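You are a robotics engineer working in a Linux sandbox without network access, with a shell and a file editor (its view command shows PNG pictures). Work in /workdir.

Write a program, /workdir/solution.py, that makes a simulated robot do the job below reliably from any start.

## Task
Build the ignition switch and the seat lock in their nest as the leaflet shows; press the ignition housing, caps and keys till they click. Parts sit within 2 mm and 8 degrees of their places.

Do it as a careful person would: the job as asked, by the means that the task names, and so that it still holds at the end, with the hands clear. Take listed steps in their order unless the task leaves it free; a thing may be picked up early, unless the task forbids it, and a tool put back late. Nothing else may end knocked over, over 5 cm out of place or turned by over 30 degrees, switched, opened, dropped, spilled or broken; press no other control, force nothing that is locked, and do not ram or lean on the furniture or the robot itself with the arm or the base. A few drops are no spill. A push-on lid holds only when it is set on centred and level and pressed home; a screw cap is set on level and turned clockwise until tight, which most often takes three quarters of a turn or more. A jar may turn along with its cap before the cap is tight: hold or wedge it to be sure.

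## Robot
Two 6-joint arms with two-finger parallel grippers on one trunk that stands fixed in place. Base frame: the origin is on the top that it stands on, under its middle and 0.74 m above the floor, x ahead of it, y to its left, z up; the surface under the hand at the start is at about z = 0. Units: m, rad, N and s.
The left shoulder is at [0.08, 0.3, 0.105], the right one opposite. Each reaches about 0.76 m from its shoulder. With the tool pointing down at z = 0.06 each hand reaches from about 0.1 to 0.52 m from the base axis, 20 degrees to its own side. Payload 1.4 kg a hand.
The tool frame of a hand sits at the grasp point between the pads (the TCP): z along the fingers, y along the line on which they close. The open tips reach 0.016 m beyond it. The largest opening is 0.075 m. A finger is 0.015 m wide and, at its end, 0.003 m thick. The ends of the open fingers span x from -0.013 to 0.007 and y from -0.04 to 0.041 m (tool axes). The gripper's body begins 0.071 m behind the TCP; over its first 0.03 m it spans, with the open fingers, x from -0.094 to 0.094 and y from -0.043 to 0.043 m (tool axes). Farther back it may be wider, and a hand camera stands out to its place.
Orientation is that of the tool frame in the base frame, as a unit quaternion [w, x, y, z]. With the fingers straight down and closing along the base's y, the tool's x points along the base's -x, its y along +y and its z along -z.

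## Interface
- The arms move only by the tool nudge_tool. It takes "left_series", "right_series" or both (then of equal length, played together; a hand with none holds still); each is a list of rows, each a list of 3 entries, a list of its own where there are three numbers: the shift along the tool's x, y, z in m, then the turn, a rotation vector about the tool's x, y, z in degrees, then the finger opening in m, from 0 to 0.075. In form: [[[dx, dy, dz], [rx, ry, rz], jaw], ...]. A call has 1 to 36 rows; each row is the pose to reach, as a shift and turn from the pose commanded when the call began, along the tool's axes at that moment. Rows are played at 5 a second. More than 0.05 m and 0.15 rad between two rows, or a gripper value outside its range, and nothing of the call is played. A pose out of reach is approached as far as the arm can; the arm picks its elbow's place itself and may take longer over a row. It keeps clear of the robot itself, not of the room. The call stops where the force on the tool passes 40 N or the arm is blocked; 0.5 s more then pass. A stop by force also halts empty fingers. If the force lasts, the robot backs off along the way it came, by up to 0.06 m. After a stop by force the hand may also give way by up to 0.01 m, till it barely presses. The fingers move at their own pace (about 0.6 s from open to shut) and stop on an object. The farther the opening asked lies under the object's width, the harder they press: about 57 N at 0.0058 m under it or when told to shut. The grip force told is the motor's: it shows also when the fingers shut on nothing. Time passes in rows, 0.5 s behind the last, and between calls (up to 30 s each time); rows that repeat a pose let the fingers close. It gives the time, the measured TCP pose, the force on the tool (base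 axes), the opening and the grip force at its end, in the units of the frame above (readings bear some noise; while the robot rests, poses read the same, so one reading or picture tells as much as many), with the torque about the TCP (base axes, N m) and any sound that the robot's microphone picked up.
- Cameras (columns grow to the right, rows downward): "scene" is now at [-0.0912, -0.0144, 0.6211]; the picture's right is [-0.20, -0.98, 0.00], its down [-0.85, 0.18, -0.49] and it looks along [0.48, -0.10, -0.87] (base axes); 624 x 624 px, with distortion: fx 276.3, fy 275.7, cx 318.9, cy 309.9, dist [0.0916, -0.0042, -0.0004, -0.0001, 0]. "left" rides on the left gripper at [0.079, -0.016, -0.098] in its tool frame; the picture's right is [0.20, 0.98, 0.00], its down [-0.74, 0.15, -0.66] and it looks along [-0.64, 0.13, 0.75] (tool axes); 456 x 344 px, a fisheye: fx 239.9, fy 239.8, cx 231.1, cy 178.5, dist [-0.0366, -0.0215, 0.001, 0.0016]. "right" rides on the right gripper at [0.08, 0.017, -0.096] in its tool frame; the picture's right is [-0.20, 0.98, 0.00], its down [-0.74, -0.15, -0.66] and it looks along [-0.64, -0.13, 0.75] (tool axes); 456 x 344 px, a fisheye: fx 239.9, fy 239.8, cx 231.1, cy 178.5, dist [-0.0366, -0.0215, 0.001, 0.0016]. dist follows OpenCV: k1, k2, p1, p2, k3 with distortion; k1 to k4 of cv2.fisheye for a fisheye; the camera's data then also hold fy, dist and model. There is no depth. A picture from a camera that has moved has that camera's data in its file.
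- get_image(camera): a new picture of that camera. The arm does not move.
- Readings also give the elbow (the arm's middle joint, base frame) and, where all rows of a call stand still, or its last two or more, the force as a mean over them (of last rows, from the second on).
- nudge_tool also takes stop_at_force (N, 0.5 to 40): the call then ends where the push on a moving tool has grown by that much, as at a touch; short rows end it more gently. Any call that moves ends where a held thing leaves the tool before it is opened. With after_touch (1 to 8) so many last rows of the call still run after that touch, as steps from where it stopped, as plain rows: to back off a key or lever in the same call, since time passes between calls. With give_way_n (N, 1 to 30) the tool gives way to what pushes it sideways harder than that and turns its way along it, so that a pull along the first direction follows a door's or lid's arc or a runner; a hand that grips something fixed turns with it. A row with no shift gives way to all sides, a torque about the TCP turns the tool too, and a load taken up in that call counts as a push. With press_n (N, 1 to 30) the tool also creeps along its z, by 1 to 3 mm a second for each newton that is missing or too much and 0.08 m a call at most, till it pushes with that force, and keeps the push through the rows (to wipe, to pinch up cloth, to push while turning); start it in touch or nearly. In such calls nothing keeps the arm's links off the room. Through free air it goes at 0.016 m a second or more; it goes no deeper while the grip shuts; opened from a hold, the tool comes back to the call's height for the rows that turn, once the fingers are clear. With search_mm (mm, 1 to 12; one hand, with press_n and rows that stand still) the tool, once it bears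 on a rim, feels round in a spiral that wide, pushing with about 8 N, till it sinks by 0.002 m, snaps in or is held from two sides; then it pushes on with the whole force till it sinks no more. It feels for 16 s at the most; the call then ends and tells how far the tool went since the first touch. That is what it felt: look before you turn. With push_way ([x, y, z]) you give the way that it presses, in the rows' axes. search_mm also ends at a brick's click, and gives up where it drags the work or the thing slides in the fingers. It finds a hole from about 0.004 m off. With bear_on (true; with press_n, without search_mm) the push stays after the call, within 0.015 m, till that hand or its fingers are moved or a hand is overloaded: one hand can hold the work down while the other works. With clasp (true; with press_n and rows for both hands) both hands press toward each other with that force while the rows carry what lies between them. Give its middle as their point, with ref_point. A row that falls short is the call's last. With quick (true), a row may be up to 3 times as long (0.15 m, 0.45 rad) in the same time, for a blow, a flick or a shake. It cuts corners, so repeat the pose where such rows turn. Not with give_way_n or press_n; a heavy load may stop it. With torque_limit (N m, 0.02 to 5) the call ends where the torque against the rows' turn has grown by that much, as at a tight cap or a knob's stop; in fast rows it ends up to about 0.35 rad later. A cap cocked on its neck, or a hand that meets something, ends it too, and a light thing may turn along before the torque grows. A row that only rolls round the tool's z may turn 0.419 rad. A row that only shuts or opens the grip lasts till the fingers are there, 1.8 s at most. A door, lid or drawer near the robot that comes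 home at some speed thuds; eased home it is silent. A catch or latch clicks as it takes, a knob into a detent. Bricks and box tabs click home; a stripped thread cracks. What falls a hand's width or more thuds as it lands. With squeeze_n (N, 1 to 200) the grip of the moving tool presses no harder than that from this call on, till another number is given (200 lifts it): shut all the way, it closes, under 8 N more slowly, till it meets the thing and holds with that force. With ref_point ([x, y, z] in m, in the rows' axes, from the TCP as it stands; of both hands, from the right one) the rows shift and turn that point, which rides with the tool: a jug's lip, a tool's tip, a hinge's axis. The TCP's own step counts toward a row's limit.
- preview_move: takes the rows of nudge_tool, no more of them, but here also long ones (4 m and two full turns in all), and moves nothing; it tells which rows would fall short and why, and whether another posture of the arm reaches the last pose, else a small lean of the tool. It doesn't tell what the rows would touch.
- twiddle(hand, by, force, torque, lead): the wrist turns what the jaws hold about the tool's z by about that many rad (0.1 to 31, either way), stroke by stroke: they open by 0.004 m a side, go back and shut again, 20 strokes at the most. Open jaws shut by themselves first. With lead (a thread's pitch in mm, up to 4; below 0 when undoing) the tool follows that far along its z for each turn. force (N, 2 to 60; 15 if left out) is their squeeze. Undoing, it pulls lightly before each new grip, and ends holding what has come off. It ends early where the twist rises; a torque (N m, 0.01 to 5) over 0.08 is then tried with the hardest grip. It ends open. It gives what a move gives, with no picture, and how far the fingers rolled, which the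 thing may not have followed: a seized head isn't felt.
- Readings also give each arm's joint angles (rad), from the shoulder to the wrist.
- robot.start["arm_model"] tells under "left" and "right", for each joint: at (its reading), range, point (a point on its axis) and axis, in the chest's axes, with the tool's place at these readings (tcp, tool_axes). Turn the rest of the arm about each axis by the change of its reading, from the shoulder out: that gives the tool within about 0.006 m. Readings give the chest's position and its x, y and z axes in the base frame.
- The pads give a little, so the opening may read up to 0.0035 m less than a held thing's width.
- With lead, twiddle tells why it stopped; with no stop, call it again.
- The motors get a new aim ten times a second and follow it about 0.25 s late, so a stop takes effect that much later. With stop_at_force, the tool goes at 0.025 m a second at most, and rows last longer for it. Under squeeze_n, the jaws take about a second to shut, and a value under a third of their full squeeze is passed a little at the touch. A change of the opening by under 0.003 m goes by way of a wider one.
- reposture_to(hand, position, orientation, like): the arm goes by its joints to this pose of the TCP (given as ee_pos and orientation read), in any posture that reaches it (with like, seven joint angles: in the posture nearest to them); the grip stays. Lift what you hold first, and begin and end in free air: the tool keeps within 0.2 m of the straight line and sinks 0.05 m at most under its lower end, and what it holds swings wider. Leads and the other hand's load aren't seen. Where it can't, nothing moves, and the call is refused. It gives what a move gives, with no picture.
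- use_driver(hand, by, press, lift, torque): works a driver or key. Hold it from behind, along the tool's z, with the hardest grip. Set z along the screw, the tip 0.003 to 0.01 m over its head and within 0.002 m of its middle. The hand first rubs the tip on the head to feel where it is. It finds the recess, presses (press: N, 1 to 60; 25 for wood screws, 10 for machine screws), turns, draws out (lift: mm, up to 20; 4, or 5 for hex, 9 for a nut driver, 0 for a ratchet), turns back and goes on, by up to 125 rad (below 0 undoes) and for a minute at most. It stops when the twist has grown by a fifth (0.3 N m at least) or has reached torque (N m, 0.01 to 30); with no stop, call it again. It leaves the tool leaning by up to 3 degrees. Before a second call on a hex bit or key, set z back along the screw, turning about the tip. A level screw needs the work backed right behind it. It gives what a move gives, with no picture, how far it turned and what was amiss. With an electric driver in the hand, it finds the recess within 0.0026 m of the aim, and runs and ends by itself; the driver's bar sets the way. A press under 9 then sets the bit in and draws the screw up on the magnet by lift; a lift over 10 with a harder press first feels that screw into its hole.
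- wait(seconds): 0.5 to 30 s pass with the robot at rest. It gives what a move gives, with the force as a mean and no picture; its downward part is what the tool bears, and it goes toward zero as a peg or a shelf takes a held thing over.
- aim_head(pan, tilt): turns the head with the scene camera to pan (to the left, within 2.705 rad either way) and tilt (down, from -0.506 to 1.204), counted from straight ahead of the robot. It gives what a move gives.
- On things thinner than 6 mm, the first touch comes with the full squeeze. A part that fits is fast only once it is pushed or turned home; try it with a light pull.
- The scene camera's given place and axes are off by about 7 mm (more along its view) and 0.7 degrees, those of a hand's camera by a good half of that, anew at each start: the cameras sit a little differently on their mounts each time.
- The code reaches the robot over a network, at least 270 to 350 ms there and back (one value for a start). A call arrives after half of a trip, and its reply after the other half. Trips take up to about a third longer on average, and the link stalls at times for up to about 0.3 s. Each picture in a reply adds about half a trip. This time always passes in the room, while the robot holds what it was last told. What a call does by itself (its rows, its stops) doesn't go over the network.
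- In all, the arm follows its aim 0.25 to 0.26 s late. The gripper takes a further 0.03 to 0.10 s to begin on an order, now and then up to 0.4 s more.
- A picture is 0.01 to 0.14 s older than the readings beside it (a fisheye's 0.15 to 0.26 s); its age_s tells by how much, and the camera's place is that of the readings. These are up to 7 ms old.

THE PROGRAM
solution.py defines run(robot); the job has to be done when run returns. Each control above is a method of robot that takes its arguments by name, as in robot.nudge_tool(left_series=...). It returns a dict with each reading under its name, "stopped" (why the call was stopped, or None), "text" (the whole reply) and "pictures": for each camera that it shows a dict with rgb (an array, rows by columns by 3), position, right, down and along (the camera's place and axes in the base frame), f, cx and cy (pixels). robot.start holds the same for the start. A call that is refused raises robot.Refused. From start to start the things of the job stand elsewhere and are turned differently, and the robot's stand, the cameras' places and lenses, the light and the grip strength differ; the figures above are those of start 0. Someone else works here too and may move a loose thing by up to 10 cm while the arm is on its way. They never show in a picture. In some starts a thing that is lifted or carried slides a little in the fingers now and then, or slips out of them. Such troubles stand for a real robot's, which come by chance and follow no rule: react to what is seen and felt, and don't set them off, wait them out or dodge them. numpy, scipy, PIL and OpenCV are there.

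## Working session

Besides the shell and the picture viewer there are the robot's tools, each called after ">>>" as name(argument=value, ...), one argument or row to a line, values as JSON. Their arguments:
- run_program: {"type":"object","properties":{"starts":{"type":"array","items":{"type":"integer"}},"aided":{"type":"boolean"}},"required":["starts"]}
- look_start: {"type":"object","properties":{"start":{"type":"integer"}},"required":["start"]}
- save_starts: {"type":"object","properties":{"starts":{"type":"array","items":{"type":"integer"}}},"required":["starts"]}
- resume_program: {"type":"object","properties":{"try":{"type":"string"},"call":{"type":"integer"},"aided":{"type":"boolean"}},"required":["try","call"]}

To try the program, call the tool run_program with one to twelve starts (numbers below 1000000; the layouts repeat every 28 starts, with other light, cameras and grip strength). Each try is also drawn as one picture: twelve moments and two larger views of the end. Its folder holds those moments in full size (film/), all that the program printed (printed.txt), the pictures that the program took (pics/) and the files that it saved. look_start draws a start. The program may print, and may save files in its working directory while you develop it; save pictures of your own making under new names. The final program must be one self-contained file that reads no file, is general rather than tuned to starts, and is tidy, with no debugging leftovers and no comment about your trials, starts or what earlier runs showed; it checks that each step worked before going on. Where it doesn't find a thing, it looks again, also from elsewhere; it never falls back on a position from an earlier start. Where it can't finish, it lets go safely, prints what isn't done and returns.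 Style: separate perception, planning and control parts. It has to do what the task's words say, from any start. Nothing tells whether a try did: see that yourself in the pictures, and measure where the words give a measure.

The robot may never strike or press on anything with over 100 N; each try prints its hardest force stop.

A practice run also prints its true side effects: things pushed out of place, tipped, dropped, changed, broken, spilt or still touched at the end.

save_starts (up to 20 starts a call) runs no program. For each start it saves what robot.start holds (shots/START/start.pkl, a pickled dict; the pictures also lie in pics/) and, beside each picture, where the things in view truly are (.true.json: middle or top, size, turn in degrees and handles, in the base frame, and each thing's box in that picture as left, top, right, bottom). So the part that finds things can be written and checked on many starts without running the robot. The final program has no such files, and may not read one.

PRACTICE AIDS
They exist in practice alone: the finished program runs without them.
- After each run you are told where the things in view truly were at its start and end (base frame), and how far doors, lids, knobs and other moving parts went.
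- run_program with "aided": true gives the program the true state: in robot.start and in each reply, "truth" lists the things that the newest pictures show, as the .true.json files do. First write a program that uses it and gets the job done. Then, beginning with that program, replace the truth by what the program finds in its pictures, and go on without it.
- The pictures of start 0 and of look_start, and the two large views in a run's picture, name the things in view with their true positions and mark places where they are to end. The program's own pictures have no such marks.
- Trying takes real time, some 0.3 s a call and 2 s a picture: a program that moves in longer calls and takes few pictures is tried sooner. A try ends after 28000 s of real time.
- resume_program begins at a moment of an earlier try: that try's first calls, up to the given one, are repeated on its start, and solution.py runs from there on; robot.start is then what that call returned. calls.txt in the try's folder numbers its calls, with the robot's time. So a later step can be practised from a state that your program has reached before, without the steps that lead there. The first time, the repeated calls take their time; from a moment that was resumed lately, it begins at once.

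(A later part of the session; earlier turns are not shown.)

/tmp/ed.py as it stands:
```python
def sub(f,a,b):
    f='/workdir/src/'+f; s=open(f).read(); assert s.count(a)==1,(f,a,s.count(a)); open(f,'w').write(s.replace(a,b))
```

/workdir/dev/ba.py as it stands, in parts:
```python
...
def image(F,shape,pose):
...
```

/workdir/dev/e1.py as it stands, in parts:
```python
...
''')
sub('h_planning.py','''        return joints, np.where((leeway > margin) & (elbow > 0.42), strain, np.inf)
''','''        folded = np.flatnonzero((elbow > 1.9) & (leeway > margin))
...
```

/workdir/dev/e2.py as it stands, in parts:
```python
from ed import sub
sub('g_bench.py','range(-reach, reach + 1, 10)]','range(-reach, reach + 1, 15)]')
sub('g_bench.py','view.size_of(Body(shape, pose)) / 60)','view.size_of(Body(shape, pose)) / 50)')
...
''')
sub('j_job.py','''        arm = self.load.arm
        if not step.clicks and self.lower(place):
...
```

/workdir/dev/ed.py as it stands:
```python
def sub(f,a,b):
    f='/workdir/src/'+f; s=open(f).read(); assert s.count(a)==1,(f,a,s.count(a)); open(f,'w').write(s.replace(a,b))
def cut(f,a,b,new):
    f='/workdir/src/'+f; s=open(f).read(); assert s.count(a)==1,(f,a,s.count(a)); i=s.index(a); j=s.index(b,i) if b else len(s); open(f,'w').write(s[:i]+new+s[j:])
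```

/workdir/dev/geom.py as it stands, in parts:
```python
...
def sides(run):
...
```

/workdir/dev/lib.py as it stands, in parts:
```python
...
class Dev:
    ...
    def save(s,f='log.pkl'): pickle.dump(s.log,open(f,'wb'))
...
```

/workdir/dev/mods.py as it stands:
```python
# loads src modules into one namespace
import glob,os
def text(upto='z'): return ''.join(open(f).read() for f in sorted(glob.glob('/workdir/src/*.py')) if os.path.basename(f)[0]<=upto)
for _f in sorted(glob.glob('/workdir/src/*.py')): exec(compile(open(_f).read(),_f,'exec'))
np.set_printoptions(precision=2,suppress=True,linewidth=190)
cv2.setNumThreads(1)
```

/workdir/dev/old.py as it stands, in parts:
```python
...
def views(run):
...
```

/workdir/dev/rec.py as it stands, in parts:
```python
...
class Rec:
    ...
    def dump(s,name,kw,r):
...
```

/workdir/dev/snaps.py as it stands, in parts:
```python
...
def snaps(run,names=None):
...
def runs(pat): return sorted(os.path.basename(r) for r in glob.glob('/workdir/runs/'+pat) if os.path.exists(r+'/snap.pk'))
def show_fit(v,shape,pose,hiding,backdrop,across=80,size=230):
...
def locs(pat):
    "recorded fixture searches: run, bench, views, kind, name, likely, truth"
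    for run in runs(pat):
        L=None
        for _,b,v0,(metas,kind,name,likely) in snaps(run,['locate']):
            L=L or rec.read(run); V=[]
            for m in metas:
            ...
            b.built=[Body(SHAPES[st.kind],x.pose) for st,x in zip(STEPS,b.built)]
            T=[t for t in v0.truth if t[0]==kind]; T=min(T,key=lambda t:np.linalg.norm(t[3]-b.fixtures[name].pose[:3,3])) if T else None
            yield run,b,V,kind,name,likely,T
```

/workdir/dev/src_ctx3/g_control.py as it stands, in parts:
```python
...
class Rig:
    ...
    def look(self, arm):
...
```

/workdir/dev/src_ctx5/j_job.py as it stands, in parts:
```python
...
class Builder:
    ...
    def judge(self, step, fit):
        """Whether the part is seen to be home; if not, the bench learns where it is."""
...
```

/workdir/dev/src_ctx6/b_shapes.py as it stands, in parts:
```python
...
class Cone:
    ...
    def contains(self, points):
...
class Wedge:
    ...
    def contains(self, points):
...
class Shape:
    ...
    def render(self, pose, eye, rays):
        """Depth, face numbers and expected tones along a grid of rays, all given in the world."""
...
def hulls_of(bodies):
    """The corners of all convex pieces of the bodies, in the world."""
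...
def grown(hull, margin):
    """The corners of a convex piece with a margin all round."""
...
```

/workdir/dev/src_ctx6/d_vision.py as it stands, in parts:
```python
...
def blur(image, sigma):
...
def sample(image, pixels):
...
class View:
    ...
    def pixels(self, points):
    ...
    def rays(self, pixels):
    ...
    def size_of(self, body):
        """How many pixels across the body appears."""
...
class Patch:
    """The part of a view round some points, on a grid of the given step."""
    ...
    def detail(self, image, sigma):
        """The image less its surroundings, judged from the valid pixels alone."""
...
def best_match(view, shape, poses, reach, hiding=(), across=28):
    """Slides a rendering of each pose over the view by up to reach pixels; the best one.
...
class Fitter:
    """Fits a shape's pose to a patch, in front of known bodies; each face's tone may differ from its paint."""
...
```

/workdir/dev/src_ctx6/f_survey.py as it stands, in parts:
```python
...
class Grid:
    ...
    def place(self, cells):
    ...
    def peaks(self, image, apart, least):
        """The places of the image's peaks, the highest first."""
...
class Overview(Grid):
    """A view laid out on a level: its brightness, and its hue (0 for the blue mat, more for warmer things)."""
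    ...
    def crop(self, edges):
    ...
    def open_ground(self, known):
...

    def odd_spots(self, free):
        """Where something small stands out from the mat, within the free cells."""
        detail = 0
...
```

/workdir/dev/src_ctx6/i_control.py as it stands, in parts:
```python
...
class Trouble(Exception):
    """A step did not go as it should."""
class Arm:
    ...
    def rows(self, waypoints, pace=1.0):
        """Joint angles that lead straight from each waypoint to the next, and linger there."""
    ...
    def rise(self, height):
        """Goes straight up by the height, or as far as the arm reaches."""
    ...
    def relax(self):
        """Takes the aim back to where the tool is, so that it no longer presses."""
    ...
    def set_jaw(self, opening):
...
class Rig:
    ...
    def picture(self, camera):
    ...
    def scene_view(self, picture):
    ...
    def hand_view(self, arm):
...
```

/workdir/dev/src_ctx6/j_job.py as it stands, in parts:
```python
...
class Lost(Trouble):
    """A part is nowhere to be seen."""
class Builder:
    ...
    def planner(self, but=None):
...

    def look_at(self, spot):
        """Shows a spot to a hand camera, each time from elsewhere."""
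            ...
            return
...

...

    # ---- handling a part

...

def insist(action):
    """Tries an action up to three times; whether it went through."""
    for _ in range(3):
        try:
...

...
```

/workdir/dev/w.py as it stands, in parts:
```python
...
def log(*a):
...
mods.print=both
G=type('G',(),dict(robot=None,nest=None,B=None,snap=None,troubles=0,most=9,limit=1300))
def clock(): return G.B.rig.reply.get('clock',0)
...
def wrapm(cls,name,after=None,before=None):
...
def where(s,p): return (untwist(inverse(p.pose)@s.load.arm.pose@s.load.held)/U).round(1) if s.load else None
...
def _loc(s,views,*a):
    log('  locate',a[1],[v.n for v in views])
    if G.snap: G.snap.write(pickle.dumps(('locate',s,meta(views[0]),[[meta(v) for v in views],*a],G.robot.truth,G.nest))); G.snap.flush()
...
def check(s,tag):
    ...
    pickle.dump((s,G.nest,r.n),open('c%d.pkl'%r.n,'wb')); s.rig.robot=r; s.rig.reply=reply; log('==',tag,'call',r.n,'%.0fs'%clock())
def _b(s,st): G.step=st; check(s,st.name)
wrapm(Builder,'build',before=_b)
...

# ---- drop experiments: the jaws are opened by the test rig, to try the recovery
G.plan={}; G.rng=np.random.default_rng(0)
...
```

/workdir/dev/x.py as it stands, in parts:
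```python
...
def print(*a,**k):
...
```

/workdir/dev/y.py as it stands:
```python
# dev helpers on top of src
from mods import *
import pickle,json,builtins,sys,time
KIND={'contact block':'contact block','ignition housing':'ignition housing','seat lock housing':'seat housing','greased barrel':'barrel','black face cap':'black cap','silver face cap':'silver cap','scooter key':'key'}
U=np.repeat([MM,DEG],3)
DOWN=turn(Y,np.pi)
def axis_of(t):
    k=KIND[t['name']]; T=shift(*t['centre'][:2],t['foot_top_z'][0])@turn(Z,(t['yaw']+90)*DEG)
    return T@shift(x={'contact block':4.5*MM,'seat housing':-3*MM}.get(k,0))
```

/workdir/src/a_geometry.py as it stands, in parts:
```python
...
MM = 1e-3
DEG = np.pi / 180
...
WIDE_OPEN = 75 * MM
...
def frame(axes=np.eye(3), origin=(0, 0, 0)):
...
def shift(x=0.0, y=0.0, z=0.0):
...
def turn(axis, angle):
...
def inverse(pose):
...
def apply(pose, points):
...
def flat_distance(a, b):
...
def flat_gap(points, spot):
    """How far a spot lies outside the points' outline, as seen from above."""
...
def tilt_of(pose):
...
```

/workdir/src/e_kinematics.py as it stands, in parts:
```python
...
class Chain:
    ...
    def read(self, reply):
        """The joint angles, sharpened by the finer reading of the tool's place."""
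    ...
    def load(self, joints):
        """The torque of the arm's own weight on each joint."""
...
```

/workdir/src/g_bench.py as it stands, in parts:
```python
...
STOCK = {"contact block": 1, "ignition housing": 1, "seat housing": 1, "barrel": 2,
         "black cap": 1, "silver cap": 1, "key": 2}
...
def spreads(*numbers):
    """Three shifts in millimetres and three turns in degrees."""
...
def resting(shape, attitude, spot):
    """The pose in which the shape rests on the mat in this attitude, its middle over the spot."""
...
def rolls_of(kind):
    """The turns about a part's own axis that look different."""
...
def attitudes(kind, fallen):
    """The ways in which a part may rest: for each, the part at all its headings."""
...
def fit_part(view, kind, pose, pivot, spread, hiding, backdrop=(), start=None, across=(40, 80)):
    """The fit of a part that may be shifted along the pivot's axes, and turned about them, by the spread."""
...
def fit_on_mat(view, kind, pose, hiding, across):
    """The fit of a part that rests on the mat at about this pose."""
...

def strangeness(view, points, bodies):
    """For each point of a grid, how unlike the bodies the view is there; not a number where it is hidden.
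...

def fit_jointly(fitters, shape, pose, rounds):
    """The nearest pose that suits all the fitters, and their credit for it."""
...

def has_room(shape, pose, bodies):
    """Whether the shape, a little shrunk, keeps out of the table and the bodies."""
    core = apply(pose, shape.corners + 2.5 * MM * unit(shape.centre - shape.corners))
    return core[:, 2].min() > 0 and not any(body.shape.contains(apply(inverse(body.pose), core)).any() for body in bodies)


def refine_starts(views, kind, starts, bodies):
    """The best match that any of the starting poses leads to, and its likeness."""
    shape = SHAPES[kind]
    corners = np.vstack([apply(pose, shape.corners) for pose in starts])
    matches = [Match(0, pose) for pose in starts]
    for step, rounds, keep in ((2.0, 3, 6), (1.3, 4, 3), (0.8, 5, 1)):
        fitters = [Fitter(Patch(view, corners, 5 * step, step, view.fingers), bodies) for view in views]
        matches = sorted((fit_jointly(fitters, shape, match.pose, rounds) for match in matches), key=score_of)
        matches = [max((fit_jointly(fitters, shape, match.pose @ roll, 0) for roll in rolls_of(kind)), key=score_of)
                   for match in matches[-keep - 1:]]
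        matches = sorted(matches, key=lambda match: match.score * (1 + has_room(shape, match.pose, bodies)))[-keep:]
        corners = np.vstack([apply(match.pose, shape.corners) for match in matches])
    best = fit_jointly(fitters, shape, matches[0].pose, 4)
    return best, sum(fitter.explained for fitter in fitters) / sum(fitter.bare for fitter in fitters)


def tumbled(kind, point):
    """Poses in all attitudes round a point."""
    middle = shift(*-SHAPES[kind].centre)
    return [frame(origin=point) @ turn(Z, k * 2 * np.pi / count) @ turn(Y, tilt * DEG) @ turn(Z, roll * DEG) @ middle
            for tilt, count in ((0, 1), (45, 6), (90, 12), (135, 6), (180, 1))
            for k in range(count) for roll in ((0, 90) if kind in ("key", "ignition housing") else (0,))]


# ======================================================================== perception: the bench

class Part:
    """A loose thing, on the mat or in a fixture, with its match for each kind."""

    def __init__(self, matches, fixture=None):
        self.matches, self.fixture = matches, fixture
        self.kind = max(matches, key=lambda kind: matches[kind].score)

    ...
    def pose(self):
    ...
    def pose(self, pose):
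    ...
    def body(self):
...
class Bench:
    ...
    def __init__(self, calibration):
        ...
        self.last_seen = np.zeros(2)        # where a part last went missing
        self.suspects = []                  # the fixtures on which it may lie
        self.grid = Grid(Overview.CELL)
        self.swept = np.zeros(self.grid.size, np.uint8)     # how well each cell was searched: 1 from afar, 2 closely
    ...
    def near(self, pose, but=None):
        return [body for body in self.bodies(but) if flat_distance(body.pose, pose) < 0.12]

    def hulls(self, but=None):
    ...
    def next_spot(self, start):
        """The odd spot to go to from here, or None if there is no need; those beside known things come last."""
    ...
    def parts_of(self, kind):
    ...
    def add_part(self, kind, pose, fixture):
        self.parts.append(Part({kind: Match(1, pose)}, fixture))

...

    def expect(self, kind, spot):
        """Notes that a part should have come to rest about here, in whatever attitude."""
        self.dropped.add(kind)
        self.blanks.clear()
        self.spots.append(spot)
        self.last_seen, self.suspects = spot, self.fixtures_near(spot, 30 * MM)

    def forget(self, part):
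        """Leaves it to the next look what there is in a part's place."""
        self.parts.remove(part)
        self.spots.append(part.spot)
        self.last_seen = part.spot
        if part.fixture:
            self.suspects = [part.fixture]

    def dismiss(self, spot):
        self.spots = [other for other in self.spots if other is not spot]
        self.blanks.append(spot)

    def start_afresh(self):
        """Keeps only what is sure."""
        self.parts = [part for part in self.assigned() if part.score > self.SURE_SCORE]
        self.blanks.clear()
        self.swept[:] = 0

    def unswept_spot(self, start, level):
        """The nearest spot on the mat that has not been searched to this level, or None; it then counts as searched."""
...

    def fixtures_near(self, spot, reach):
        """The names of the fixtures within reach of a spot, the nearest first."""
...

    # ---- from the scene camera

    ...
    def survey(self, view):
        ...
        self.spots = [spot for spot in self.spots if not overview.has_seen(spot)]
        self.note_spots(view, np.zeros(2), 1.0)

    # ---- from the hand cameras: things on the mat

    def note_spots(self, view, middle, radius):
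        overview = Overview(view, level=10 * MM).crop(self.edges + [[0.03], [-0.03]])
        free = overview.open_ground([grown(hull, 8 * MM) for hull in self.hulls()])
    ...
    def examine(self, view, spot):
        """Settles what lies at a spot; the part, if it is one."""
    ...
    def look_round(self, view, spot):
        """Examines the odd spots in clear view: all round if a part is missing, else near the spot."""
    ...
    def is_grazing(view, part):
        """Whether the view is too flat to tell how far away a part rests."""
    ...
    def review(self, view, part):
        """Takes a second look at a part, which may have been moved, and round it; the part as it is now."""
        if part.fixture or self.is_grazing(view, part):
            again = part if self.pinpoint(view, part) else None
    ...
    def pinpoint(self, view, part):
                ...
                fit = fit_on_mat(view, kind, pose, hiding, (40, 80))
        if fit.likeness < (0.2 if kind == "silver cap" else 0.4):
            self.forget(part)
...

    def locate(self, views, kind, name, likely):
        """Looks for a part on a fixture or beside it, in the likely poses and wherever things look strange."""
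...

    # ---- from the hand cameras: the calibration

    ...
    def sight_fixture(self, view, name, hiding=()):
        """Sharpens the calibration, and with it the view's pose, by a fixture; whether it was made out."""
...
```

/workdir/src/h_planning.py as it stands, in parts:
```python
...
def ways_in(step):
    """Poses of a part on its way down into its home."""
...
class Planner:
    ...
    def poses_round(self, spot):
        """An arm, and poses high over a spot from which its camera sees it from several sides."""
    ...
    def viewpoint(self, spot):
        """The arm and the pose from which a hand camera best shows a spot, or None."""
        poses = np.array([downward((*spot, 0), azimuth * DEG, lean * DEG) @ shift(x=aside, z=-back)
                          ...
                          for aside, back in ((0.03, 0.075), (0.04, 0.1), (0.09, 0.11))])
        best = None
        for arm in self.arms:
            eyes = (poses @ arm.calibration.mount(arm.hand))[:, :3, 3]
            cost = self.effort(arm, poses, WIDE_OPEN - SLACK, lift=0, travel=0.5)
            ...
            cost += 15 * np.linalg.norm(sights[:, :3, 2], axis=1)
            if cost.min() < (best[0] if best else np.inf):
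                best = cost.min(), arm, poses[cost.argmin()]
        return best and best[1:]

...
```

```bash
cd /workdir/dev; python - <<'E'
from ed import *
cut('g_bench.py','def strangeness(','def fit_jointly','''class Discrepancy:
    """What a view shows round some points that the known bodies do not account for."""

    STEP = 1.4

    def __init__(self, view, points, bodies):
        self.view, self.patch = view, Patch(view, points, 0, self.STEP, view.fingers)
        patch, scene, near = self.patch, Fitter(self.patch, bodies), np.ones((5, 5))
        light = np.log(sample(blur(view.rgb, 0.7), patch.grid) + 8)
        brightness, hue = light.mean(2, keepdims=True), light[..., :1] - light[..., 2:]
        seen = np.dstack([patch.tones, brightness, hue, np.abs(patch.detail(brightness, 2))])
        usual = seen.copy()
        for face in np.unique(scene.far_face[patch.valid > 0]):
            usual[scene.far_face == face] = np.median(seen[(scene.far_face == face) & (patch.valid > 0)], axis=0)
        self.depth, self.usual = scene.far_depth, usual[..., :2]
        self.residual = patch.detail(blur(patch.tones, 0.6) - blur(self.usual, 0.85), 4)
        # Hues and sharp marks are strange; a soft shadow has neither.
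        low, high = cv2.erode(usual[..., 2:], near), cv2.dilate(usual[..., 2:], near)
        off_hue = np.abs(seen[..., 3] - np.clip(seen[..., 3], low[..., 1], high[..., 1]))
        marks = seen[..., 4] - 3 * high[..., 2] - 0.5 * (high - low)[..., 0]
        strange = np.clip(off_hue / 0.15 - 0.2, 0, 1) + np.clip(marks / 0.08, 0, 1)
        self.strange = blur(strange * patch.valid, 5) / (blur(patch.valid, 5) + 1e-3)

    def cells(self, points):
        return (self.view.pixels(points) - self.patch.low) / self.STEP

    def strangeness(self, points):
        """How strange the view is at each point of a grid; not a number where that is hidden."""
        cells = self.cells(points)
        shown = sample(self.patch.valid, cells) > 0.5
        shown &= sample(self.depth, cells) > np.linalg.norm(points - self.view.eye, axis=2)
        return np.where(shown, sample(self.strange, cells), np.nan)

    def agreement(self, shape, pose, shifts):
        """How much of the residual the shape would account for if shifted by each of these, and its own energy."""
        cells, slack = self.cells(apply(pose, shape.corners)), 20
        low = np.clip(cells.min(0) - 6, 0, np.subtract(self.depth.shape[::-1], 2)).astype(int)
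        window = tuple(slice(a, max(b, a + 2)) for a, b in zip(low[::-1], cells.max(0).astype(int)[::-1] + 7))
        depth, face, tones = shape.render(pose, self.view.eye, self.patch.rays[window])
        shown = (face >= 0) & (depth < self.depth[window] + 8 * MM)
        expected = blur((tones - self.usual[window]) * shown[..., None], 0.85)
        expected -= blur(expected, 4)
        padded = cv2.copyMakeBorder(self.residual, *[slack] * 4, cv2.BORDER_CONSTANT)
        around = padded[tuple(slice(side.start, side.stop + 2 * slack) for side in window)]
        moves = self.cells(pose[:3, 3] + shifts) - self.cells(pose[:3, 3])
        return sample(cv2.matchTemplate(around, expected, cv2.TM_CCORR), moves[None] + slack)[0], (expected ** 2).sum()


def strange_points(discrepancies, points):
    """The few points of a grid that look strangest in several views."""
    seen = np.array([each.strangeness(points) for each in discrepancies])
    count = np.isfinite(seen).sum(0)
    score = np.exp(np.nansum(np.log(seen + 0.01), axis=0) / np.maximum(count, 1)) * (count > 1) * np.sqrt(count)
    for _ in range(4):
        point = points.reshape(-1, 3)[score.argmax()]
        score[np.linalg.norm((points - point) * (1, 1, 0.5), axis=2) < 20 * MM] = 0
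        yield point


def tumbled(kind, point):
    """Poses in all attitudes round a point."""
    middle = shift(*-SHAPES[kind].centre)
    return [frame(origin=point) @ turn(Z, k * 2 * np.pi / count) @ turn(Y, tilt * DEG) @ roll @ middle
            for tilt, count in ((0, 1), (25, 6), (55, 12), (90, 16), (125, 10), (155, 6), (180, 1))
            for k in range(count) for roll in rolls_of(kind)[::2 if tilt in (0, 180) or kind == "key" else 3]]


def slid_jointly(discrepancies, shape, pose):
    """The pose shifted to where it accounts best for all the discrepancies."""
    shifts = np.mgrid[-12:13:1.5, -12:13:1.5, -20:16:2.5].reshape(3, -1).T * MM
    shared, energy = map(sum, zip(*(each.agreement(shape, pose, shifts) for each in discrepancies)))
    return Match(shared.max() / np.sqrt(energy + 1), frame(origin=shifts[shared.argmax()]) @ pose)


''')
cut('g_bench.py','def refine_starts(','\n\n# ======================================================================== perception: the bench','''def refine_starts(views, kind, starts, bodies):
    """The best match that any of the starting poses leads to, and its likeness."""
    shape, matches = SHAPES[kind], [Match(0, pose) for pose in starts]
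    corners = np.vstack([apply(pose, shape.corners) for pose in starts])
    for step, keep in ((1.5, 3), (1.1, 2), (0.8, 1)):
        fitters = [Fitter(Patch(view, corners, 5 * step, step, view.fingers), bodies) for view in views]
        matches = sorted((fit_jointly(fitters, shape, match.pose, 4) for match in matches),
                         key=lambda match: match.score * (2 + has_room(shape, match.pose, bodies)))
        matches = [max((fit_jointly(fitters, shape, match.pose @ roll, 0) for roll in rolls_of(kind)), key=score_of)
                   for match in matches[-keep:]]
    best = fit_jointly(fitters, shape, matches[0].pose, 4)
    return best, sum(fitter.explained for fitter in fitters) / sum(fitter.bare for fitter in fitters)


def candidates_round(views, kind, spot, bodies):
    """For each strange place round a spot, the poses of a part that would account best for it."""
    offsets = np.moveaxis(np.mgrid[-102:103:3, -102:103:3, 6:76:3], 0, -1) * MM
    points = offsets.reshape(len(offsets), -1, 3) + (*spot, 0)
    discrepancies = [Discrepancy(view, grown(points[::17, ::29].reshape(-1, 3), 25 * MM), bodies) for view in views]
    for point in strange_points(discrepancies, points):
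        yield sorted((slid_jointly(discrepancies, SHAPES[kind], pose) for pose in tumbled(kind, point)), key=score_of)[-8:]
''')
E
cat > l3.py <<'E'
# anomaly candidates and fits on recorded multi-view searches
from snaps import *
for run,b,V,kind,spot,likely,T in list(locs(sys.argv[1]))[int(sys.argv[2]):int(sys.argv[3])]:
    if isinstance(spot,str): spot=b.fixtures[spot].pose[:2,3]
    bodies=b.bodies(); t0=time.time(); sh=SHAPES[kind]
    print(run,kind,len(V),'true',(T[3]/MM).round(),T[2])
    for ms in candidates_round(V,kind,spot,bodies):
        t1=time.time(); m,l=refine_starts(V,kind,[m.pose for m in ms],bodies); e=lambda p:((apply(p,sh.middle)-T[3])/MM).round(1)
        print('   coarse %.1f'%ms[-1].score,e(ms[-1].pose),'%.0f'%(tilt_of(ms[-1].pose)/DEG),'| %.1f like %.2f room %d'%(m.score,l,has_room(sh,m.pose,bodies)),e(m.pose),'tilt %.0f'%(tilt_of(m.pose)/DEG),'%.1fs %.1fs'%(t1-t0,time.time()-t1)); t0=time.time()
E
OMP_NUM_THREADS=1 python l3.py '017*' 0 9
```

```text
017_start20 contact block 3 true [14. 41. 22.] 0
   coarse 10.1 [ 2.9  4.4 -0.1] 0 | 109.2 like 0.94 room 1 [ 0.2 -0.3 -0.2] tilt 1 5.1s 6.3s
   coarse 8.0 [-1.9  1.   1.7] 25 | 110.6 like 0.94 room 1 [ 0.2 -0.3 -0.2] tilt 1 4.3s 6.1s
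   coarse 8.8 [11.4  1.   2.7] 25 | 108.1 like 0.95 room 1 [ 0.3 -0.3 -0.2] tilt 0 3.9s 6.6s
   coarse 4.6 [-18.6  -3.6 -14.3] 155 | 24.2 like 0.47 room 0 [ -7.3  -5.8 -14.3] tilt 146 3.9s 4.4s
017_start21 seat housing 3 true [-22. -40.  27.] 0
   coarse 2.6 [ 0.4  2.5 10.4] 125 | 25.2 like 0.54 room 1 [-0.7  0.6  5.9] tilt 1 6.3s 6.8s
   coarse 2.3 [  0.   -7.1 -11.9] 55 | 15.5 like 0.53 room 0 [-1.3  1.1 -6.7] tilt 13 4.7s 6.0s
   coarse 1.6 [  7.2   3.  -15.9] 55 | 12.8 like 0.57 room 0 [  3.3  -0.8 -17.7] tilt 41 5.6s 5.5s
   coarse 2.2 [-7.5 -3.1  5.5] 25 | 26.3 like 0.62 room 1 [-6.3 -4.8  0.6] tilt 11 4.9s 6.6s
```

```bash
cd /workdir/dev; cat > l4.py <<'E'
from snaps import *
from PIL import Image
run,b,V,kind,spot,likely,T=list(locs('017*'))[1]
spot=np.zeros(2); bodies=b.bodies(); sh=SHAPES[kind]; rows=[]
D=[Discrepancy(v,grown([T[3]],.05),bodies) for v in V]
for v,d in zip(V,D):
    g=lambda a:cv2.resize(np.dstack([np.clip(128+a*400,0,255).astype(np.uint8)]*3),(230,230))
    ims,l=show_fit(v,sh,T[1],v.fingers,bodies); rows.append(np.hstack(ims[:3]+[g(d.residual[...,0]),g(d.residual[...,1])]))
Image.fromarray(np.vstack(rows)).save('/tmp/a.png')
m=slid_jointly(D,sh,T[1]); print(m.score,(m.pose-T[1])[:3,3]/MM,[(d.agreement(sh,T[1],np.zeros((1,3)))) for d in D])
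E
OMP_NUM_THREADS=1 python l4.py
```

```text
4.193526 [0. 0. 0.] [(array([7.6947], dtype=float32), np.float32(12.519806)), (array([10.3299], dtype=float32), np.float32(17.689896)), (array([11.4839], dtype=float32), np.float32(18.305077))]
```

View /tmp/a.png

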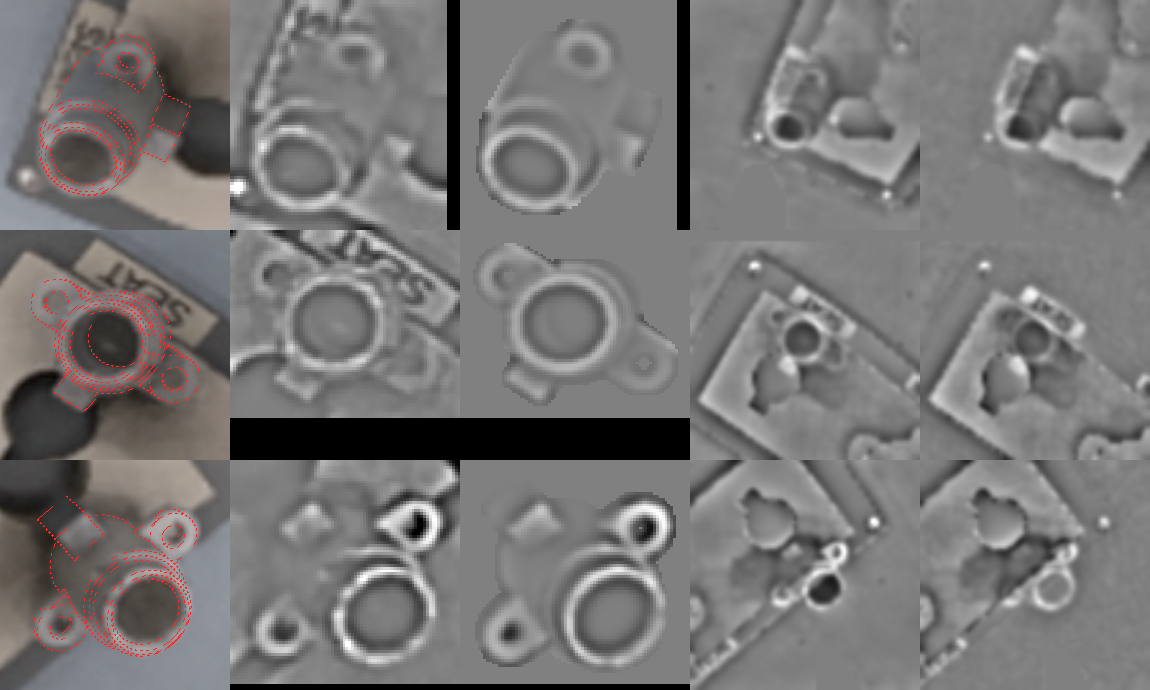

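```bash
cd /workdir/dev; cat > l4.py <<'E'
from snaps import *
import mods
for run,b,V,kind,spot,likely,T in locs('017*'):
    sp=mods.strange_points
    def f(*a):
        P=list(sp(*a)); print([((p-T[3])/MM).round().tolist() for p in P]); return []
    mods.strange_points=f; list(mods.candidates_round(V,kind,np.zeros(2),b.bodies())); mods.strange_points=sp
    D=[Discrepancy(v,grown([T[3]],.08),b.bodies()) for v in V]; sh=SHAPES[kind]
    print([round(float(slid_jointly(D,sh,T[1]@turn(Z,a*DEG)).score),1) for a in (0,15,30,45,60,90,180)],[round(float(slid_jointly(D,sh,T[1]@shift(*sh.centre)@turn(X,a*DEG)@shift(*-sh.centre)).score),1) for a in (0,8,15,22,30)])
E
OMP_NUM_THREADS=1 python l4.py
```

```text
[[4.0, 7.0, -4.0], [-5.0, -8.0, 17.0], [13.0, -11.0, -7.0], [-17.0, -2.0, -13.0]]
[12.7, 12.5, 12.3, 12.2, 11.9, 11.7, 12.5] [12.7, 12.2, 11.4, 10.3, 9.1]
[[-2.0, 4.0, 12.0], [1.0, -11.0, -15.0], [13.0, 7.0, -15.0], [-17.0, -2.0, -12.0]]
[4.2, 3.7, 3.4, 3.2, 3.2, 3.5, 3.8] [4.2, 4.0, 3.7, 3.3, 2.9]
```

```bash
cd /workdir/dev; python - <<'E'
from ed import *
cut('g_bench.py','    def agreement(self','def strange_points','''    def agreement(self, shape, pose, moves, softness):
        """How much of the residual the shape would account for if moved by so many cells, and its own energy."""
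        cells, slack = self.cells(apply(pose, shape.corners)), int(min(np.abs(moves).max(), 30)) + 1
        low = np.clip(cells.min(0) - 6, 0, np.subtract(self.depth.shape[::-1], 2)).astype(int)
        window = tuple(slice(a, max(b, a + 2)) for a, b in zip(low[::-1], cells.max(0).astype(int)[::-1] + 7))
        depth, face, tones = shape.render(pose, self.view.eye, self.patch.rays[window])
        shown = (face >= 0) & (depth < self.depth[window] + 3 * MM * softness)
        expected = blur((tones - blur(self.usual[window], softness)) * shown[..., None], 0.85)
        expected -= blur(expected, 4)
        padded = cv2.copyMakeBorder(self.residual, *[slack] * 4, cv2.BORDER_CONSTANT)
        around = padded[tuple(slice(side.start, side.stop + 2 * slack) for side in window)]
        return sample(cv2.matchTemplate(around, expected, cv2.TM_CCORR), moves[None] + slack)[0], (expected ** 2).sum()


''')
cut('g_bench.py','def slid_jointly','def fit_jointly','''def slid_jointly(discrepancies, shape, poses, reach):
    """The poses, each shifted by up to the reach to where it accounts best for the discrepancies; the best last."""
    shifts, point = np.mgrid[-8:9, -8:9, -12:13:2].reshape(3, -1).T * reach / 8, apply(poses[0], shape.centre)
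    moves = [each.cells(point + shifts) - each.cells(point) for each in discrepancies]
    matches = []
    for pose in poses:
        shared, energy = map(sum, zip(*(each.agreement(shape, pose, move, 0.3 * reach / MM)
                                        for each, move in zip(discrepancies, moves))))
        matches.append(Match(shared.max() / np.sqrt(energy + 1), frame(origin=shifts[shared.argmax()]) @ pose))
    return sorted(matches, key=score_of)


''')
cut('g_bench.py','    for point in strange_points(discrepancies, points):','\n\n# ====','''    slid = partial(slid_jointly, discrepancies, SHAPES[kind])
    for point in strange_points(discrepancies, points):
        rough = slid(tumbled(kind, point), 12 * MM)[-20:]
        yield sorted((slid([match.pose], 3 * MM)[0] for match in rough), key=score_of)[-6:]
''')
E
OMP_NUM_THREADS=1 python l3.py '017*' 0 9
```

```text
017_start20 contact block 3 true [14. 41. 22.] 0
   coarse 12.3 [ 0.3 -0.5  0.4] 0 | 110.2 like 0.94 room 1 [ 0.2 -0.3 -0.3] tilt 0 4.5s 5.4s
   coarse 12.3 [0.3 1.  0.4] 0 | 110.0 like 0.94 room 1 [ 0.2 -0.3 -0.3] tilt 0 3.6s 4.0s
   coarse 12.3 [0.3 1.  0.4] 0 | 110.0 like 0.94 room 1 [ 0.2 -0.2 -0.3] tilt 0 2.2s 4.0s
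   coarse 5.5 [ -3.7   0.4 -18.2] 55 | 9.9 like 0.27 room 0 [ -7.1   4.3 -12.3] tilt 47 2.6s 4.9s
017_start21 seat housing 3 true [-22. -40.  27.] 0
   coarse 4.0 [-0.1 -0.5 -0.3] 0 | 37.5 like 0.84 room 1 [ 0.3 -0.5 -0.4] tilt 1 6.6s 6.8s
   coarse 4.0 [-0.1 -0.5 -0.3] 0 | 37.6 like 0.83 room 1 [ 0.3 -0.5 -0.4] tilt 0 5.2s 6.7s
   coarse 2.1 [  5.5   4.7 -10.4] 55 | 11.9 like 0.52 room 0 [  3.6  -0.2 -15.3] tilt 46 5.2s 6.0s
   coarse 3.6 [-6.1 -1.2 -0.3] 0 | 38.5 like 0.85 room 1 [ 0.3 -0.5 -0.4] tilt 0 5.2s 7.4s
```

```bash
cd /workdir/dev; cat > r3.py <<'E'
# raw class scores, all kinds and attitudes, on recorded examine snapshots
from snaps import *
out=[]; k=0
for run in runs('01[5-9]*'):
    for name,b,v,(spot,) in snaps(run,['examine']):
        T=[t for t in v.truth if np.linalg.norm(t[3][:2]-spot)<.03 and t[3][2]<.03]
        k+=1
        if T and T[0][2]<5 and k%3: continue
        if k%2!=int(sys.argv[1]): continue
        hiding=v.fingers+b.bodies(); pixel=np.linalg.norm(v.eye-(*spot,0))/v.focal[0]; fits=[]
        try:
            for kind in STOCK:
                for way in attitudes(kind,True):
                    sh=SHAPES[kind]; m=best_match(v,sh,[resting(sh,a,spot) for a in way],25*MM/pixel,hiding); fits.append((kind,fit_on_mat(v,kind,m.pose,hiding,(30,60))))
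            step=max(.7,MM/pixel); judge=Fitter(Patch(v,np.vstack([apply(f.pose,SHAPES[kd].corners) for kd,f in fits]),7*step,step,hiding)); R=[]
            for kd,f in fits:
                sh=SHAPES[kd]; p=best_match(v,sh,[f.pose],1.5,hiding,v.size_of(Body(sh,f.pose))/max(.8,step))
                R.append((kd,tilt_of(f.pose)/DEG,f.likeness,p.score,judge.gain(sh,f.pose),f.visible))
        except Exception as e: print(run,v.n,repr(e)); continue
        out.append((run,v.n,T[0][0] if T else None,T[0][2] if T else 0,R)); pickle.dump(out,open(f'/tmp/r3_{sys.argv[1]}.pkl','wb'))
print(len(out))
E
(OMP_NUM_THREADS=1 timeout 560 python r3.py 0 > /tmp/r30.txt 2>&1 &) ; (OMP_NUM_THREADS=1 timeout 560 python r3.py 1 > /tmp/r31.txt 2>&1 &) ; sleep 5; python - <<'E'
from ed import *
cut('g_bench.py','def has_room(','def refine_starts','''def has_room(shape, pose, bodies):
    """Whether no corner of the shape lies deep in the table or in one of the bodies."""
    probes = apply(pose, shape.corners) + np.vstack([np.eye(3), -np.eye(3)])[:, None] * 2 * MM
    sunk = [body.shape.contains(apply(inverse(body.pose), probes.reshape(-1, 3))).reshape(6, -1) for body in bodies]
    return not np.any([probes[..., 2] < 0, *sunk], axis=0).all(0).any()


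''')
cut('g_bench.py','def candidates_round(','\n\n# ======================================================================== perception: the bench','''def search_round(views, kind, spot, bodies, likely):
    """The best match for a part round a spot, in the likely poses or wherever things look strange; or None."""
    offsets = np.moveaxis(np.mgrid[-102:103:3, -102:103:3, 6:76:3], 0, -1) * MM
    points, shape = offsets.reshape(len(offsets), -1, 3) + (*spot, 0), SHAPES[kind]
    discrepancies = [Discrepancy(view, grown(points[::17, ::29].reshape(-1, 3), 25 * MM), bodies) for view in views]

    def best_of(poses, count):
        matches = sorted((slid_jointly(discrepancies, shape, [pose], 3 * MM)[0] for pose in poses), key=score_of)
        return [match.pose for match in matches[-count:]]

    groups = [best_of(likely, 4)]
    for point in strange_points(discrepancies, points):
        rough = slid_jointly(discrepancies, shape, tumbled(kind, point), 12 * MM)
        groups.append(best_of([match.pose for match in rough[-20:]], 4))
    found = [refine_starts(views, kind, starts, bodies) for starts in groups if starts]
    least = 0.4 if kind == "silver cap" else 0.6
    return max((match for match, likeness in found if likeness > least and has_room(shape, match.pose, bodies)),
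               key=score_of, default=None)
''')
sub('g_bench.py','''    """A loose thing, on the mat or in a fixture, with its match for each kind."""

    def __init__(self, matches, fixture=None):
        self.matches, self.fixture = matches, fixture
''','''    """A loose thing with its match for each kind: in the open, or hemmed in, perhaps by a fixture that is a landmark."""

    def __init__(self, matches, hemmed=False, fixture=None):
        self.matches, self.hemmed, self.fixture = matches, hemmed, fixture
''')
sub('g_bench.py','''        self.suspects = []                  # the fixtures on which it may lie
''','''        self.suspects = []                  # spots at which it may lie among other things
        self.before = None                  # the last overview from the scene camera
''')
sub('g_bench.py','self.parts.append(Part({kind: Match(1, pose)}, fixture))','self.parts.append(Part({kind: Match(1, pose)}, True, fixture))')
cut('g_bench.py','    def expect(self','    def dismiss(','''    def expect(self, kind, spot):
        """Notes that a part should have come to rest about here, in whatever attitude."""
        self.dropped.add(kind)
        self.blanks.clear()
        gap = min(flat_gap(hull, spot) for hull in hulls_of(self.fixtures.values()))
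        self.last_seen, self.suspects = spot, [spot] * bool(gap < 40 * MM)
        self.spots += [spot] * bool(gap > 20 * MM)

    def forget(self, part):
        """Leaves it to the next look what there is in a part's place."""
        self.parts.remove(part)
        self.last_seen = part.spot
        (self.suspects if part.hemmed else self.spots).append(part.spot)

''')
cut('g_bench.py','    def fixtures_near(','    # ---- from the scene camera','''    def landmark_near(self, spot, reach):
        """The name of the nearest landmark within reach of a spot, or None."""
        gaps = {name: min(flat_gap(hull, spot) for hull in hulls_of([self.fixtures[name]])) for name in self.landmarks}
        return min((name for name in gaps if gaps[name] < reach), key=gaps.get, default=None)

    def next_suspect(self):
        """The next spot to be searched from several sides, or None; those close to it go with it."""
        known = [part.spot for part in self.parts if part.score > self.SURE_SCORE]
        open_ones = [spot for spot in self.suspects if all(np.linalg.norm(spot - other) > 12 * MM for other in known)]
        self.suspects = [spot for spot in open_ones if np.linalg.norm(spot - open_ones[0]) > 60 * MM]
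        return open_ones[0] if open_ones else None

''')
sub('g_bench.py','''        self.note_spots(view, np.zeros(2), 1.0)
''','''        self.note_spots(view, np.zeros(2), 1.0)
        before, self.before = self.before, Overview(view, level=10 * MM).crop(self.edges)
        if before and np.allclose(before.view.pose, view.pose, atol=1e-3):
            fresh = self.before.fresh_spots(before, [grown(hull, 8 * MM) for hull in hulls_of(self.built)])
            self.suspects = sorted(fresh[:4], key=lambda spot: np.linalg.norm(spot - self.last_seen))
''')
sub('g_bench.py','        if part.fixture or self.is_grazing(view, part):','        if part.hemmed or self.is_grazing(view, part):')
cut('g_bench.py','        if part.fixture:\n            self.sight_fixture(view, part.fixture)','        if fit.likeness < (0.2','''        if part.fixture:
            self.sight_fixture(view, part.fixture)
            fit = fit_part(view, kind, part.pose, part.pose, spreads(0.6, 0.6, 0.6, 1, 1, 3), view.fingers, others)
        else:
            hiding, backdrop = (view.fingers, others) if part.hemmed else (view.fingers + others, ())
            pose = best_match(view, SHAPES[kind], [part.pose], 8, hiding, across=60).pose
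            if part.hemmed or self.is_grazing(view, part):
                pivot = pose @ shift(*SHAPES[kind].middle)
                fit = fit_part(view, kind, pose, pivot, spreads(1.5, 1.5, 1.5, 2, 2, 3), hiding, backdrop)
            else:
                fit = fit_on_mat(view, kind, pose, hiding, (40, 80))
''')
cut('g_bench.py','    def locate(self','    # ---- from the hand cameras: the calibration','''    def locate(self, views, kind, spot, likely):
        """Looks for a part round a spot that several views show, among the things that stand there."""
        if kind == "key" and "key holder" in self.fixtures:
            likely = likely + [self.fixtures["key holder"].pose @ slot for slot in self.KEY_SLOTS]
        views = [self.calibration.place(view) for view in views]
        likely = [pose for pose in likely if np.linalg.norm(pose[:2, 3] - spot) < 0.1]
        match = search_round(views, kind, spot, self.bodies(), likely)
        if match:
            self.add_part(kind, match.pose, self.landmark_near(match.pose[:2, 3], 50 * MM))
            self.suspects.clear()

''')
sub('g_bench.py','''        return [body for body in self.bodies(but) if flat_distance(body.pose, pose) < 0.12]''','''        return [body for body in self.bodies(but)
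                if flat_gap(apply(body.pose, body.shape.corners), pose[:2, 3]) < 0.09]''')
cut('f_survey.py','    def odd_spots(',None,'''    def detail(self, free):
        """Brightness and hue less their surroundings, within the free cells."""
        layers, free = np.dstack([self.brightness, 1.5 * self.hue]), free[..., None]
        return (layers - blur(layers * free, 4) / (blur(free, 4) + 1e-3)) * free

    def odd_spots(self, free):
        """Where something small stands out from the mat, within the free cells."""
        return self.peaks(np.sqrt(blur((self.detail(free) ** 2).sum(2), 2.5)), 25 * MM, 0.09)

    def fresh_spots(self, before, known):
        """Where something shows that an earlier overview from the same place does not have."""
        free = self.open_ground(known) * before.open_ground([])
        now, then = self.detail(free), before.detail(free)
        change, gain = (blur(image.sum(2), 2.5) for image in ((now - then) ** 2, now ** 2 - then ** 2))
        return self.peaks(np.sqrt(change) * (gain > -0.5 * change), 25 * MM, 0.07)
''')
cut('j_job.py','    def look_at(self','    # ---- handling a part','''    def show(self, spot):
        """Shows a spot to a hand camera, each time from elsewhere."""
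        arm, pose = self.planner().viewpoint(spot)
        if arm is None:
            self.bench.dismiss(spot)
            return
        self.move(arm, pose, WIDE_OPEN)
        self.shunned.append(pose)
        view = self.rig.hand_view(arm)
        if any(spot is other for other in self.bench.spots):
            self.bench.examine(view, spot)
        self.bench.look_round(view, spot)

    def look_at(self, spot):
        if not insist(partial(self.show, spot)):
            self.bench.dismiss(spot)

    def look_from_all_sides(self, step, spot):
        """Looks for a part that may lie among other things round a spot."""
        arm, poses = self.planner().poses_round(spot)
        landmark, views = self.bench.landmark_near(spot, 0.1), []
        for pose in poses:
            if insist(partial(self.move, arm, pose, WIDE_OPEN), tries=1):
                views.append(self.rig.hand_view(arm))
                if landmark:
                    self.bench.sight_fixture(views[-1], landmark)
        if len(views) > 1:
            self.bench.locate(views, step.kind, spot, ways_in(step))

    def look_at_suspects(self, step):
        while (spot := self.bench.next_suspect()) is not None:
            self.look_from_all_sides(step, spot)
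            yield

    def search(self, step):
        """Looks ever more widely, pausing after each look."""
        yield
        yield from self.look_at_suspects(step)
        hint = self.bench.last_seen
        self.look_at(hint)
        yield
        for level in (1, 2, 2):
            insist(self.park_both)
            self.bench.start_afresh()
            if level > 1:
                self.bench.dropped.add(step.kind)
            self.bench.survey(self.rig.scene_view(self.rig.picture("scene")))
            yield
            if level > 1:
                self.bench.suspect_everything(hint)
            yield from self.look_at_suspects(step)
            while (spot := self.bench.unswept_spot(hint, level)) is not None:
                self.look_at(spot)
                yield

    def find(self, step):
        """The known parts for a step, once all odd spots are examined."""
        for _ in self.search(step):
            while (spot := self.bench.next_spot(self.last_place)) is not None:
                self.look_at(spot)
            parts = self.bench.parts_of(step.kind)
            if parts:
                return [part for part in parts if part.fixture == "nest"] or parts
        raise Lost(f"no {step.kind} is to be seen")

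''')
sub('j_job.py','''def insist(action):
    """Tries an action up to three times; whether it went through."""
    for _ in range(3):''','''def insist(action, tries=3):
    """Tries an action a few times; whether it went through."""
    for _ in range(tries):''')
sub('g_bench.py','    def next_suspect(self):','''    def suspect_everything(self, hint):
        """Has the hint and all landmarks searched from several sides."""
        self.suspects += [hint] + [self.fixtures[name].pose[:2, 3] for name in self.landmarks]

    def next_suspect(self):''')
sub('h_planning.py','''"""The arm and the pose from which a hand camera best shows a spot, or None."""''','''"""The arm, if there is one, and the pose from which a hand camera best shows a spot."""''')
sub('h_planning.py','''        best = None
        for arm in self.arms:
            eyes''','''        best = np.inf, None, None
        for arm in self.arms:
            eyes''')
sub('h_planning.py','''            if cost.min() < (best[0] if best else np.inf):
                best = cost.min(), arm, poses[cost.argmin()]
        return best and best[1:]''','''            if cost.min() < best[0]:
                best = cost.min(), arm, poses[cost.argmin()]
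        return best[1:]''')
E
sed -n '/def assigned/,/def next_spot/p' ../src/g_bench.py; grep -n 'def flat_gap' -A5 ../src/a_geometry.py
```

```text
    def assigned(self):
        """The parts that best make up what is still to be built in."""
        wanted = [kind for kind, count in self.stock.items() for _ in range(count)]
        scores = np.zeros((len(self.parts), len(wanted)))
        for row, part in zip(scores, self.parts):
            least = max(self.LEAST_SCORE, max(match.score for match in part.matches.values()) - 0.12)
            row[:] = [part.matches[kind].score if kind in part.matches else 0 for kind in wanted]
            row[row < least] = 0
        pairs = [(i, j) for i, j in zip(*linear_sum_assignment(-scores)) if scores[i, j]]
        for i, j in pairs:
            self.parts[i].kind = wanted[j]
        return [self.parts[i] for i, _ in pairs]

    def complete(self):
        """Whether all parts are surely known."""
        return sum(part.score > self.SURE_SCORE for part in self.assigned()) == sum(self.stock.values())

    def next_spot(self, start):
118:def flat_gap(points, spot):
119-    """How far a spot lies outside the points' outline, as seen from above."""
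120-    return -cv2.pointPolygonTest(cv2.convexHull(points[:, :2].astype(np.float32)), tuple(spot), True)
121-
122-
123-def segment_gap(points, a, b):
```

```bash
cd /workdir/dev; cat /tmp/r30.txt /tmp/r31.txt; pgrep -af r3.py; ls -la /tmp/r3_*.pkl; grep -c 'def search_round\|def next_suspect\|def suspect_everything' ../src/g_bench.py; grep -n 'def look_from_all_sides\|def insist' ../src/j_job.py; grep -n 'fixtures_near\|search_fixtures\|candidates_round' ../src/*.py w.py; OMP_NUM_THREADS=1 python -c "import mods"
```

```text
8299 timeout 560 python r3.py 0
8301 timeout 560 python r3.py 1
-rw-r--r-- 1 agent agent 98193 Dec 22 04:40 /tmp/r3_0.pkl
-rw-r--r-- 1 agent agent 94423 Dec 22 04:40 /tmp/r3_1.pkl
3
111:    def look_from_all_sides(self, step, spot):
345:def insist(action, tries=3):
```

```bash
cd /workdir/dev; python - <<'E'
s=open('w.py').read()
s=s[:s.index('# ---- drop experiments')]+'''# ---- drop experiments: the jaws are opened by the test rig at some moment of a carry, to try the recovery
G.chance=0; G.fuse=None; G.rng=np.random.default_rng(0); G.drops={}; G.only=None; G.span=(2,50)
def _fuse(r,s,v,l):
    G.fuse=None
    if G.rng.uniform()<G.chance*.3**G.drops.get(G.step.name,0) and (not G.only or G.step.kind in G.only): G.fuse=int(G.rng.integers(*G.span))
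wrapm(Bench,'as_taken',_fuse)
_call=Rig.call
def call(s,name,**k):
    L=G.B.load if G.B else None
    if name!='nudge_tool' or not L or G.fuse is None or 'press_n' in k: return _call(s,name,**k)
    key=L.arm.hand+'_series'; rows=k[key]
    if G.fuse>=len(rows): G.fuse-=len(rows); return _call(s,name,**k)
    rows=[[a,b,j if i<G.fuse else L.width+.005] for i,(a,b,j) in enumerate((rows+rows[-1:]*3)[:min(G.fuse+3,36)])]; G.fuse=None
    _call(s,name,**{key:rows}); L.arm.relax(); L.arm.rise(.02); L.arm.set_jaw(0); G.drops[G.step.name]=G.drops.get(G.step.name,0)+1
    s.picture('scene') if G.nest is not None else 0
    log('DROP',L.kind,(L.arm.pose[:3,3]/MM).round(),'lies',[((apply(G.nest,np.array(t['centre']))/MM).round().tolist(),t['tilt']) for t in G.robot.truth or [] if KIND.get(t['name'])==L.kind])
    raise Trouble('dropped on purpose')
Rig.call=call
'''
s=s.replace("def _b(s,st): G.step=st; check(s,st.name)","def _b(s,st): G.step=st; check(s,st.name); G.troubles=0; G.limit=clock()+G.allow")
s=s.replace("most=9,limit=1300","most=9,limit=500,allow=520")
s=s.replace("log('  locate',a[1],","log('  locate',(a[1]/MM).round(),")
open('w.py','w').write(s)
s=open('snaps.py').read()
s=s.replace("np.linalg.norm(t[3]-b.fixtures[name].pose[:3,3])","np.linalg.norm(t[3][:2]-(b.fixtures[name].pose[:2,3] if isinstance(name,str) else name))")
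open('snaps.py','w').write(s)
E
cat > r4.py <<'E'
import pickle,numpy as np
from collections import defaultdict
D=sum((pickle.load(open(f'/tmp/r3_{k}.pkl','rb')) for k in (0,1)),[]); print(len(D))
def att(t): return 'up' if t<25 else 'ly' if t<155 else 'inv'
S=defaultdict(list)
for run,n,tk,tt,R in D:
    best={}
    for kd,t,l,p,g,vis in R:
        if vis>.4: k=(kd,att(t)); best[k]=max(best.get(k,-1),.4*l+.2*p+.4*g)
    S[(tk,att(tt))].append(best)
for k,L in sorted(S.items(),key=str):
    own=np.array([b.get(k,0) for b in L]); keys={x for b in L for x in b}-{k}
    riv=sorted(((np.percentile([b.get(x,0)-b.get(k,0) for b in L],90),np.max([b.get(x,0) for b in L]),x) for x in keys),reverse=True)[:4]
    print(k,len(L),np.percentile(own,[0,10,50,90]).round(2),' '.join('%s-%s %.2f(%.2f)'%(x[0][:6],x[1],d,m) for d,m,x in riv))
E
python r4.py; pgrep -f r3.py
```

```text
53
('barrel', 'up') 2 [0.85 0.85 0.86 0.87] contac-up -0.28(0.60) barrel-inv -0.29(0.59) igniti-inv -0.42(0.48) seat h-ly -0.42(0.45)
('contact block', 'up') 2 [0.9  0.9  0.92 0.94] contac-ly -0.31(0.60) silver-up -0.31(0.59) seat h-ly -0.43(0.51) seat h-inv -0.52(0.40)
('ignition housing', 'up') 1 [0.7 0.7 0.7 0.7] seat h-ly -0.22(0.48) seat h-up -0.28(0.43) contac-ly -0.29(0.42) silver-up -0.30(0.40)
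('seat housing', 'up') 1 [0.69 0.69 0.69 0.69] seat h-ly -0.15(0.54) igniti-ly -0.18(0.51) igniti-up -0.18(0.51) silver-up -0.28(0.41)
('silver cap', 'up') 1 [0.79 0.79 0.79 0.79] seat h-up -0.14(0.65) igniti-up -0.17(0.62) contac-up -0.22(0.57) seat h-inv -0.29(0.51)
(None, 'up') 46 [0. 0. 0. 0.] contac-ly 0.40(0.68) black -ly 0.38(0.41) barrel-inv 0.32(0.38) seat h-ly 0.31(0.47)
8299
8301
8303
8304
```

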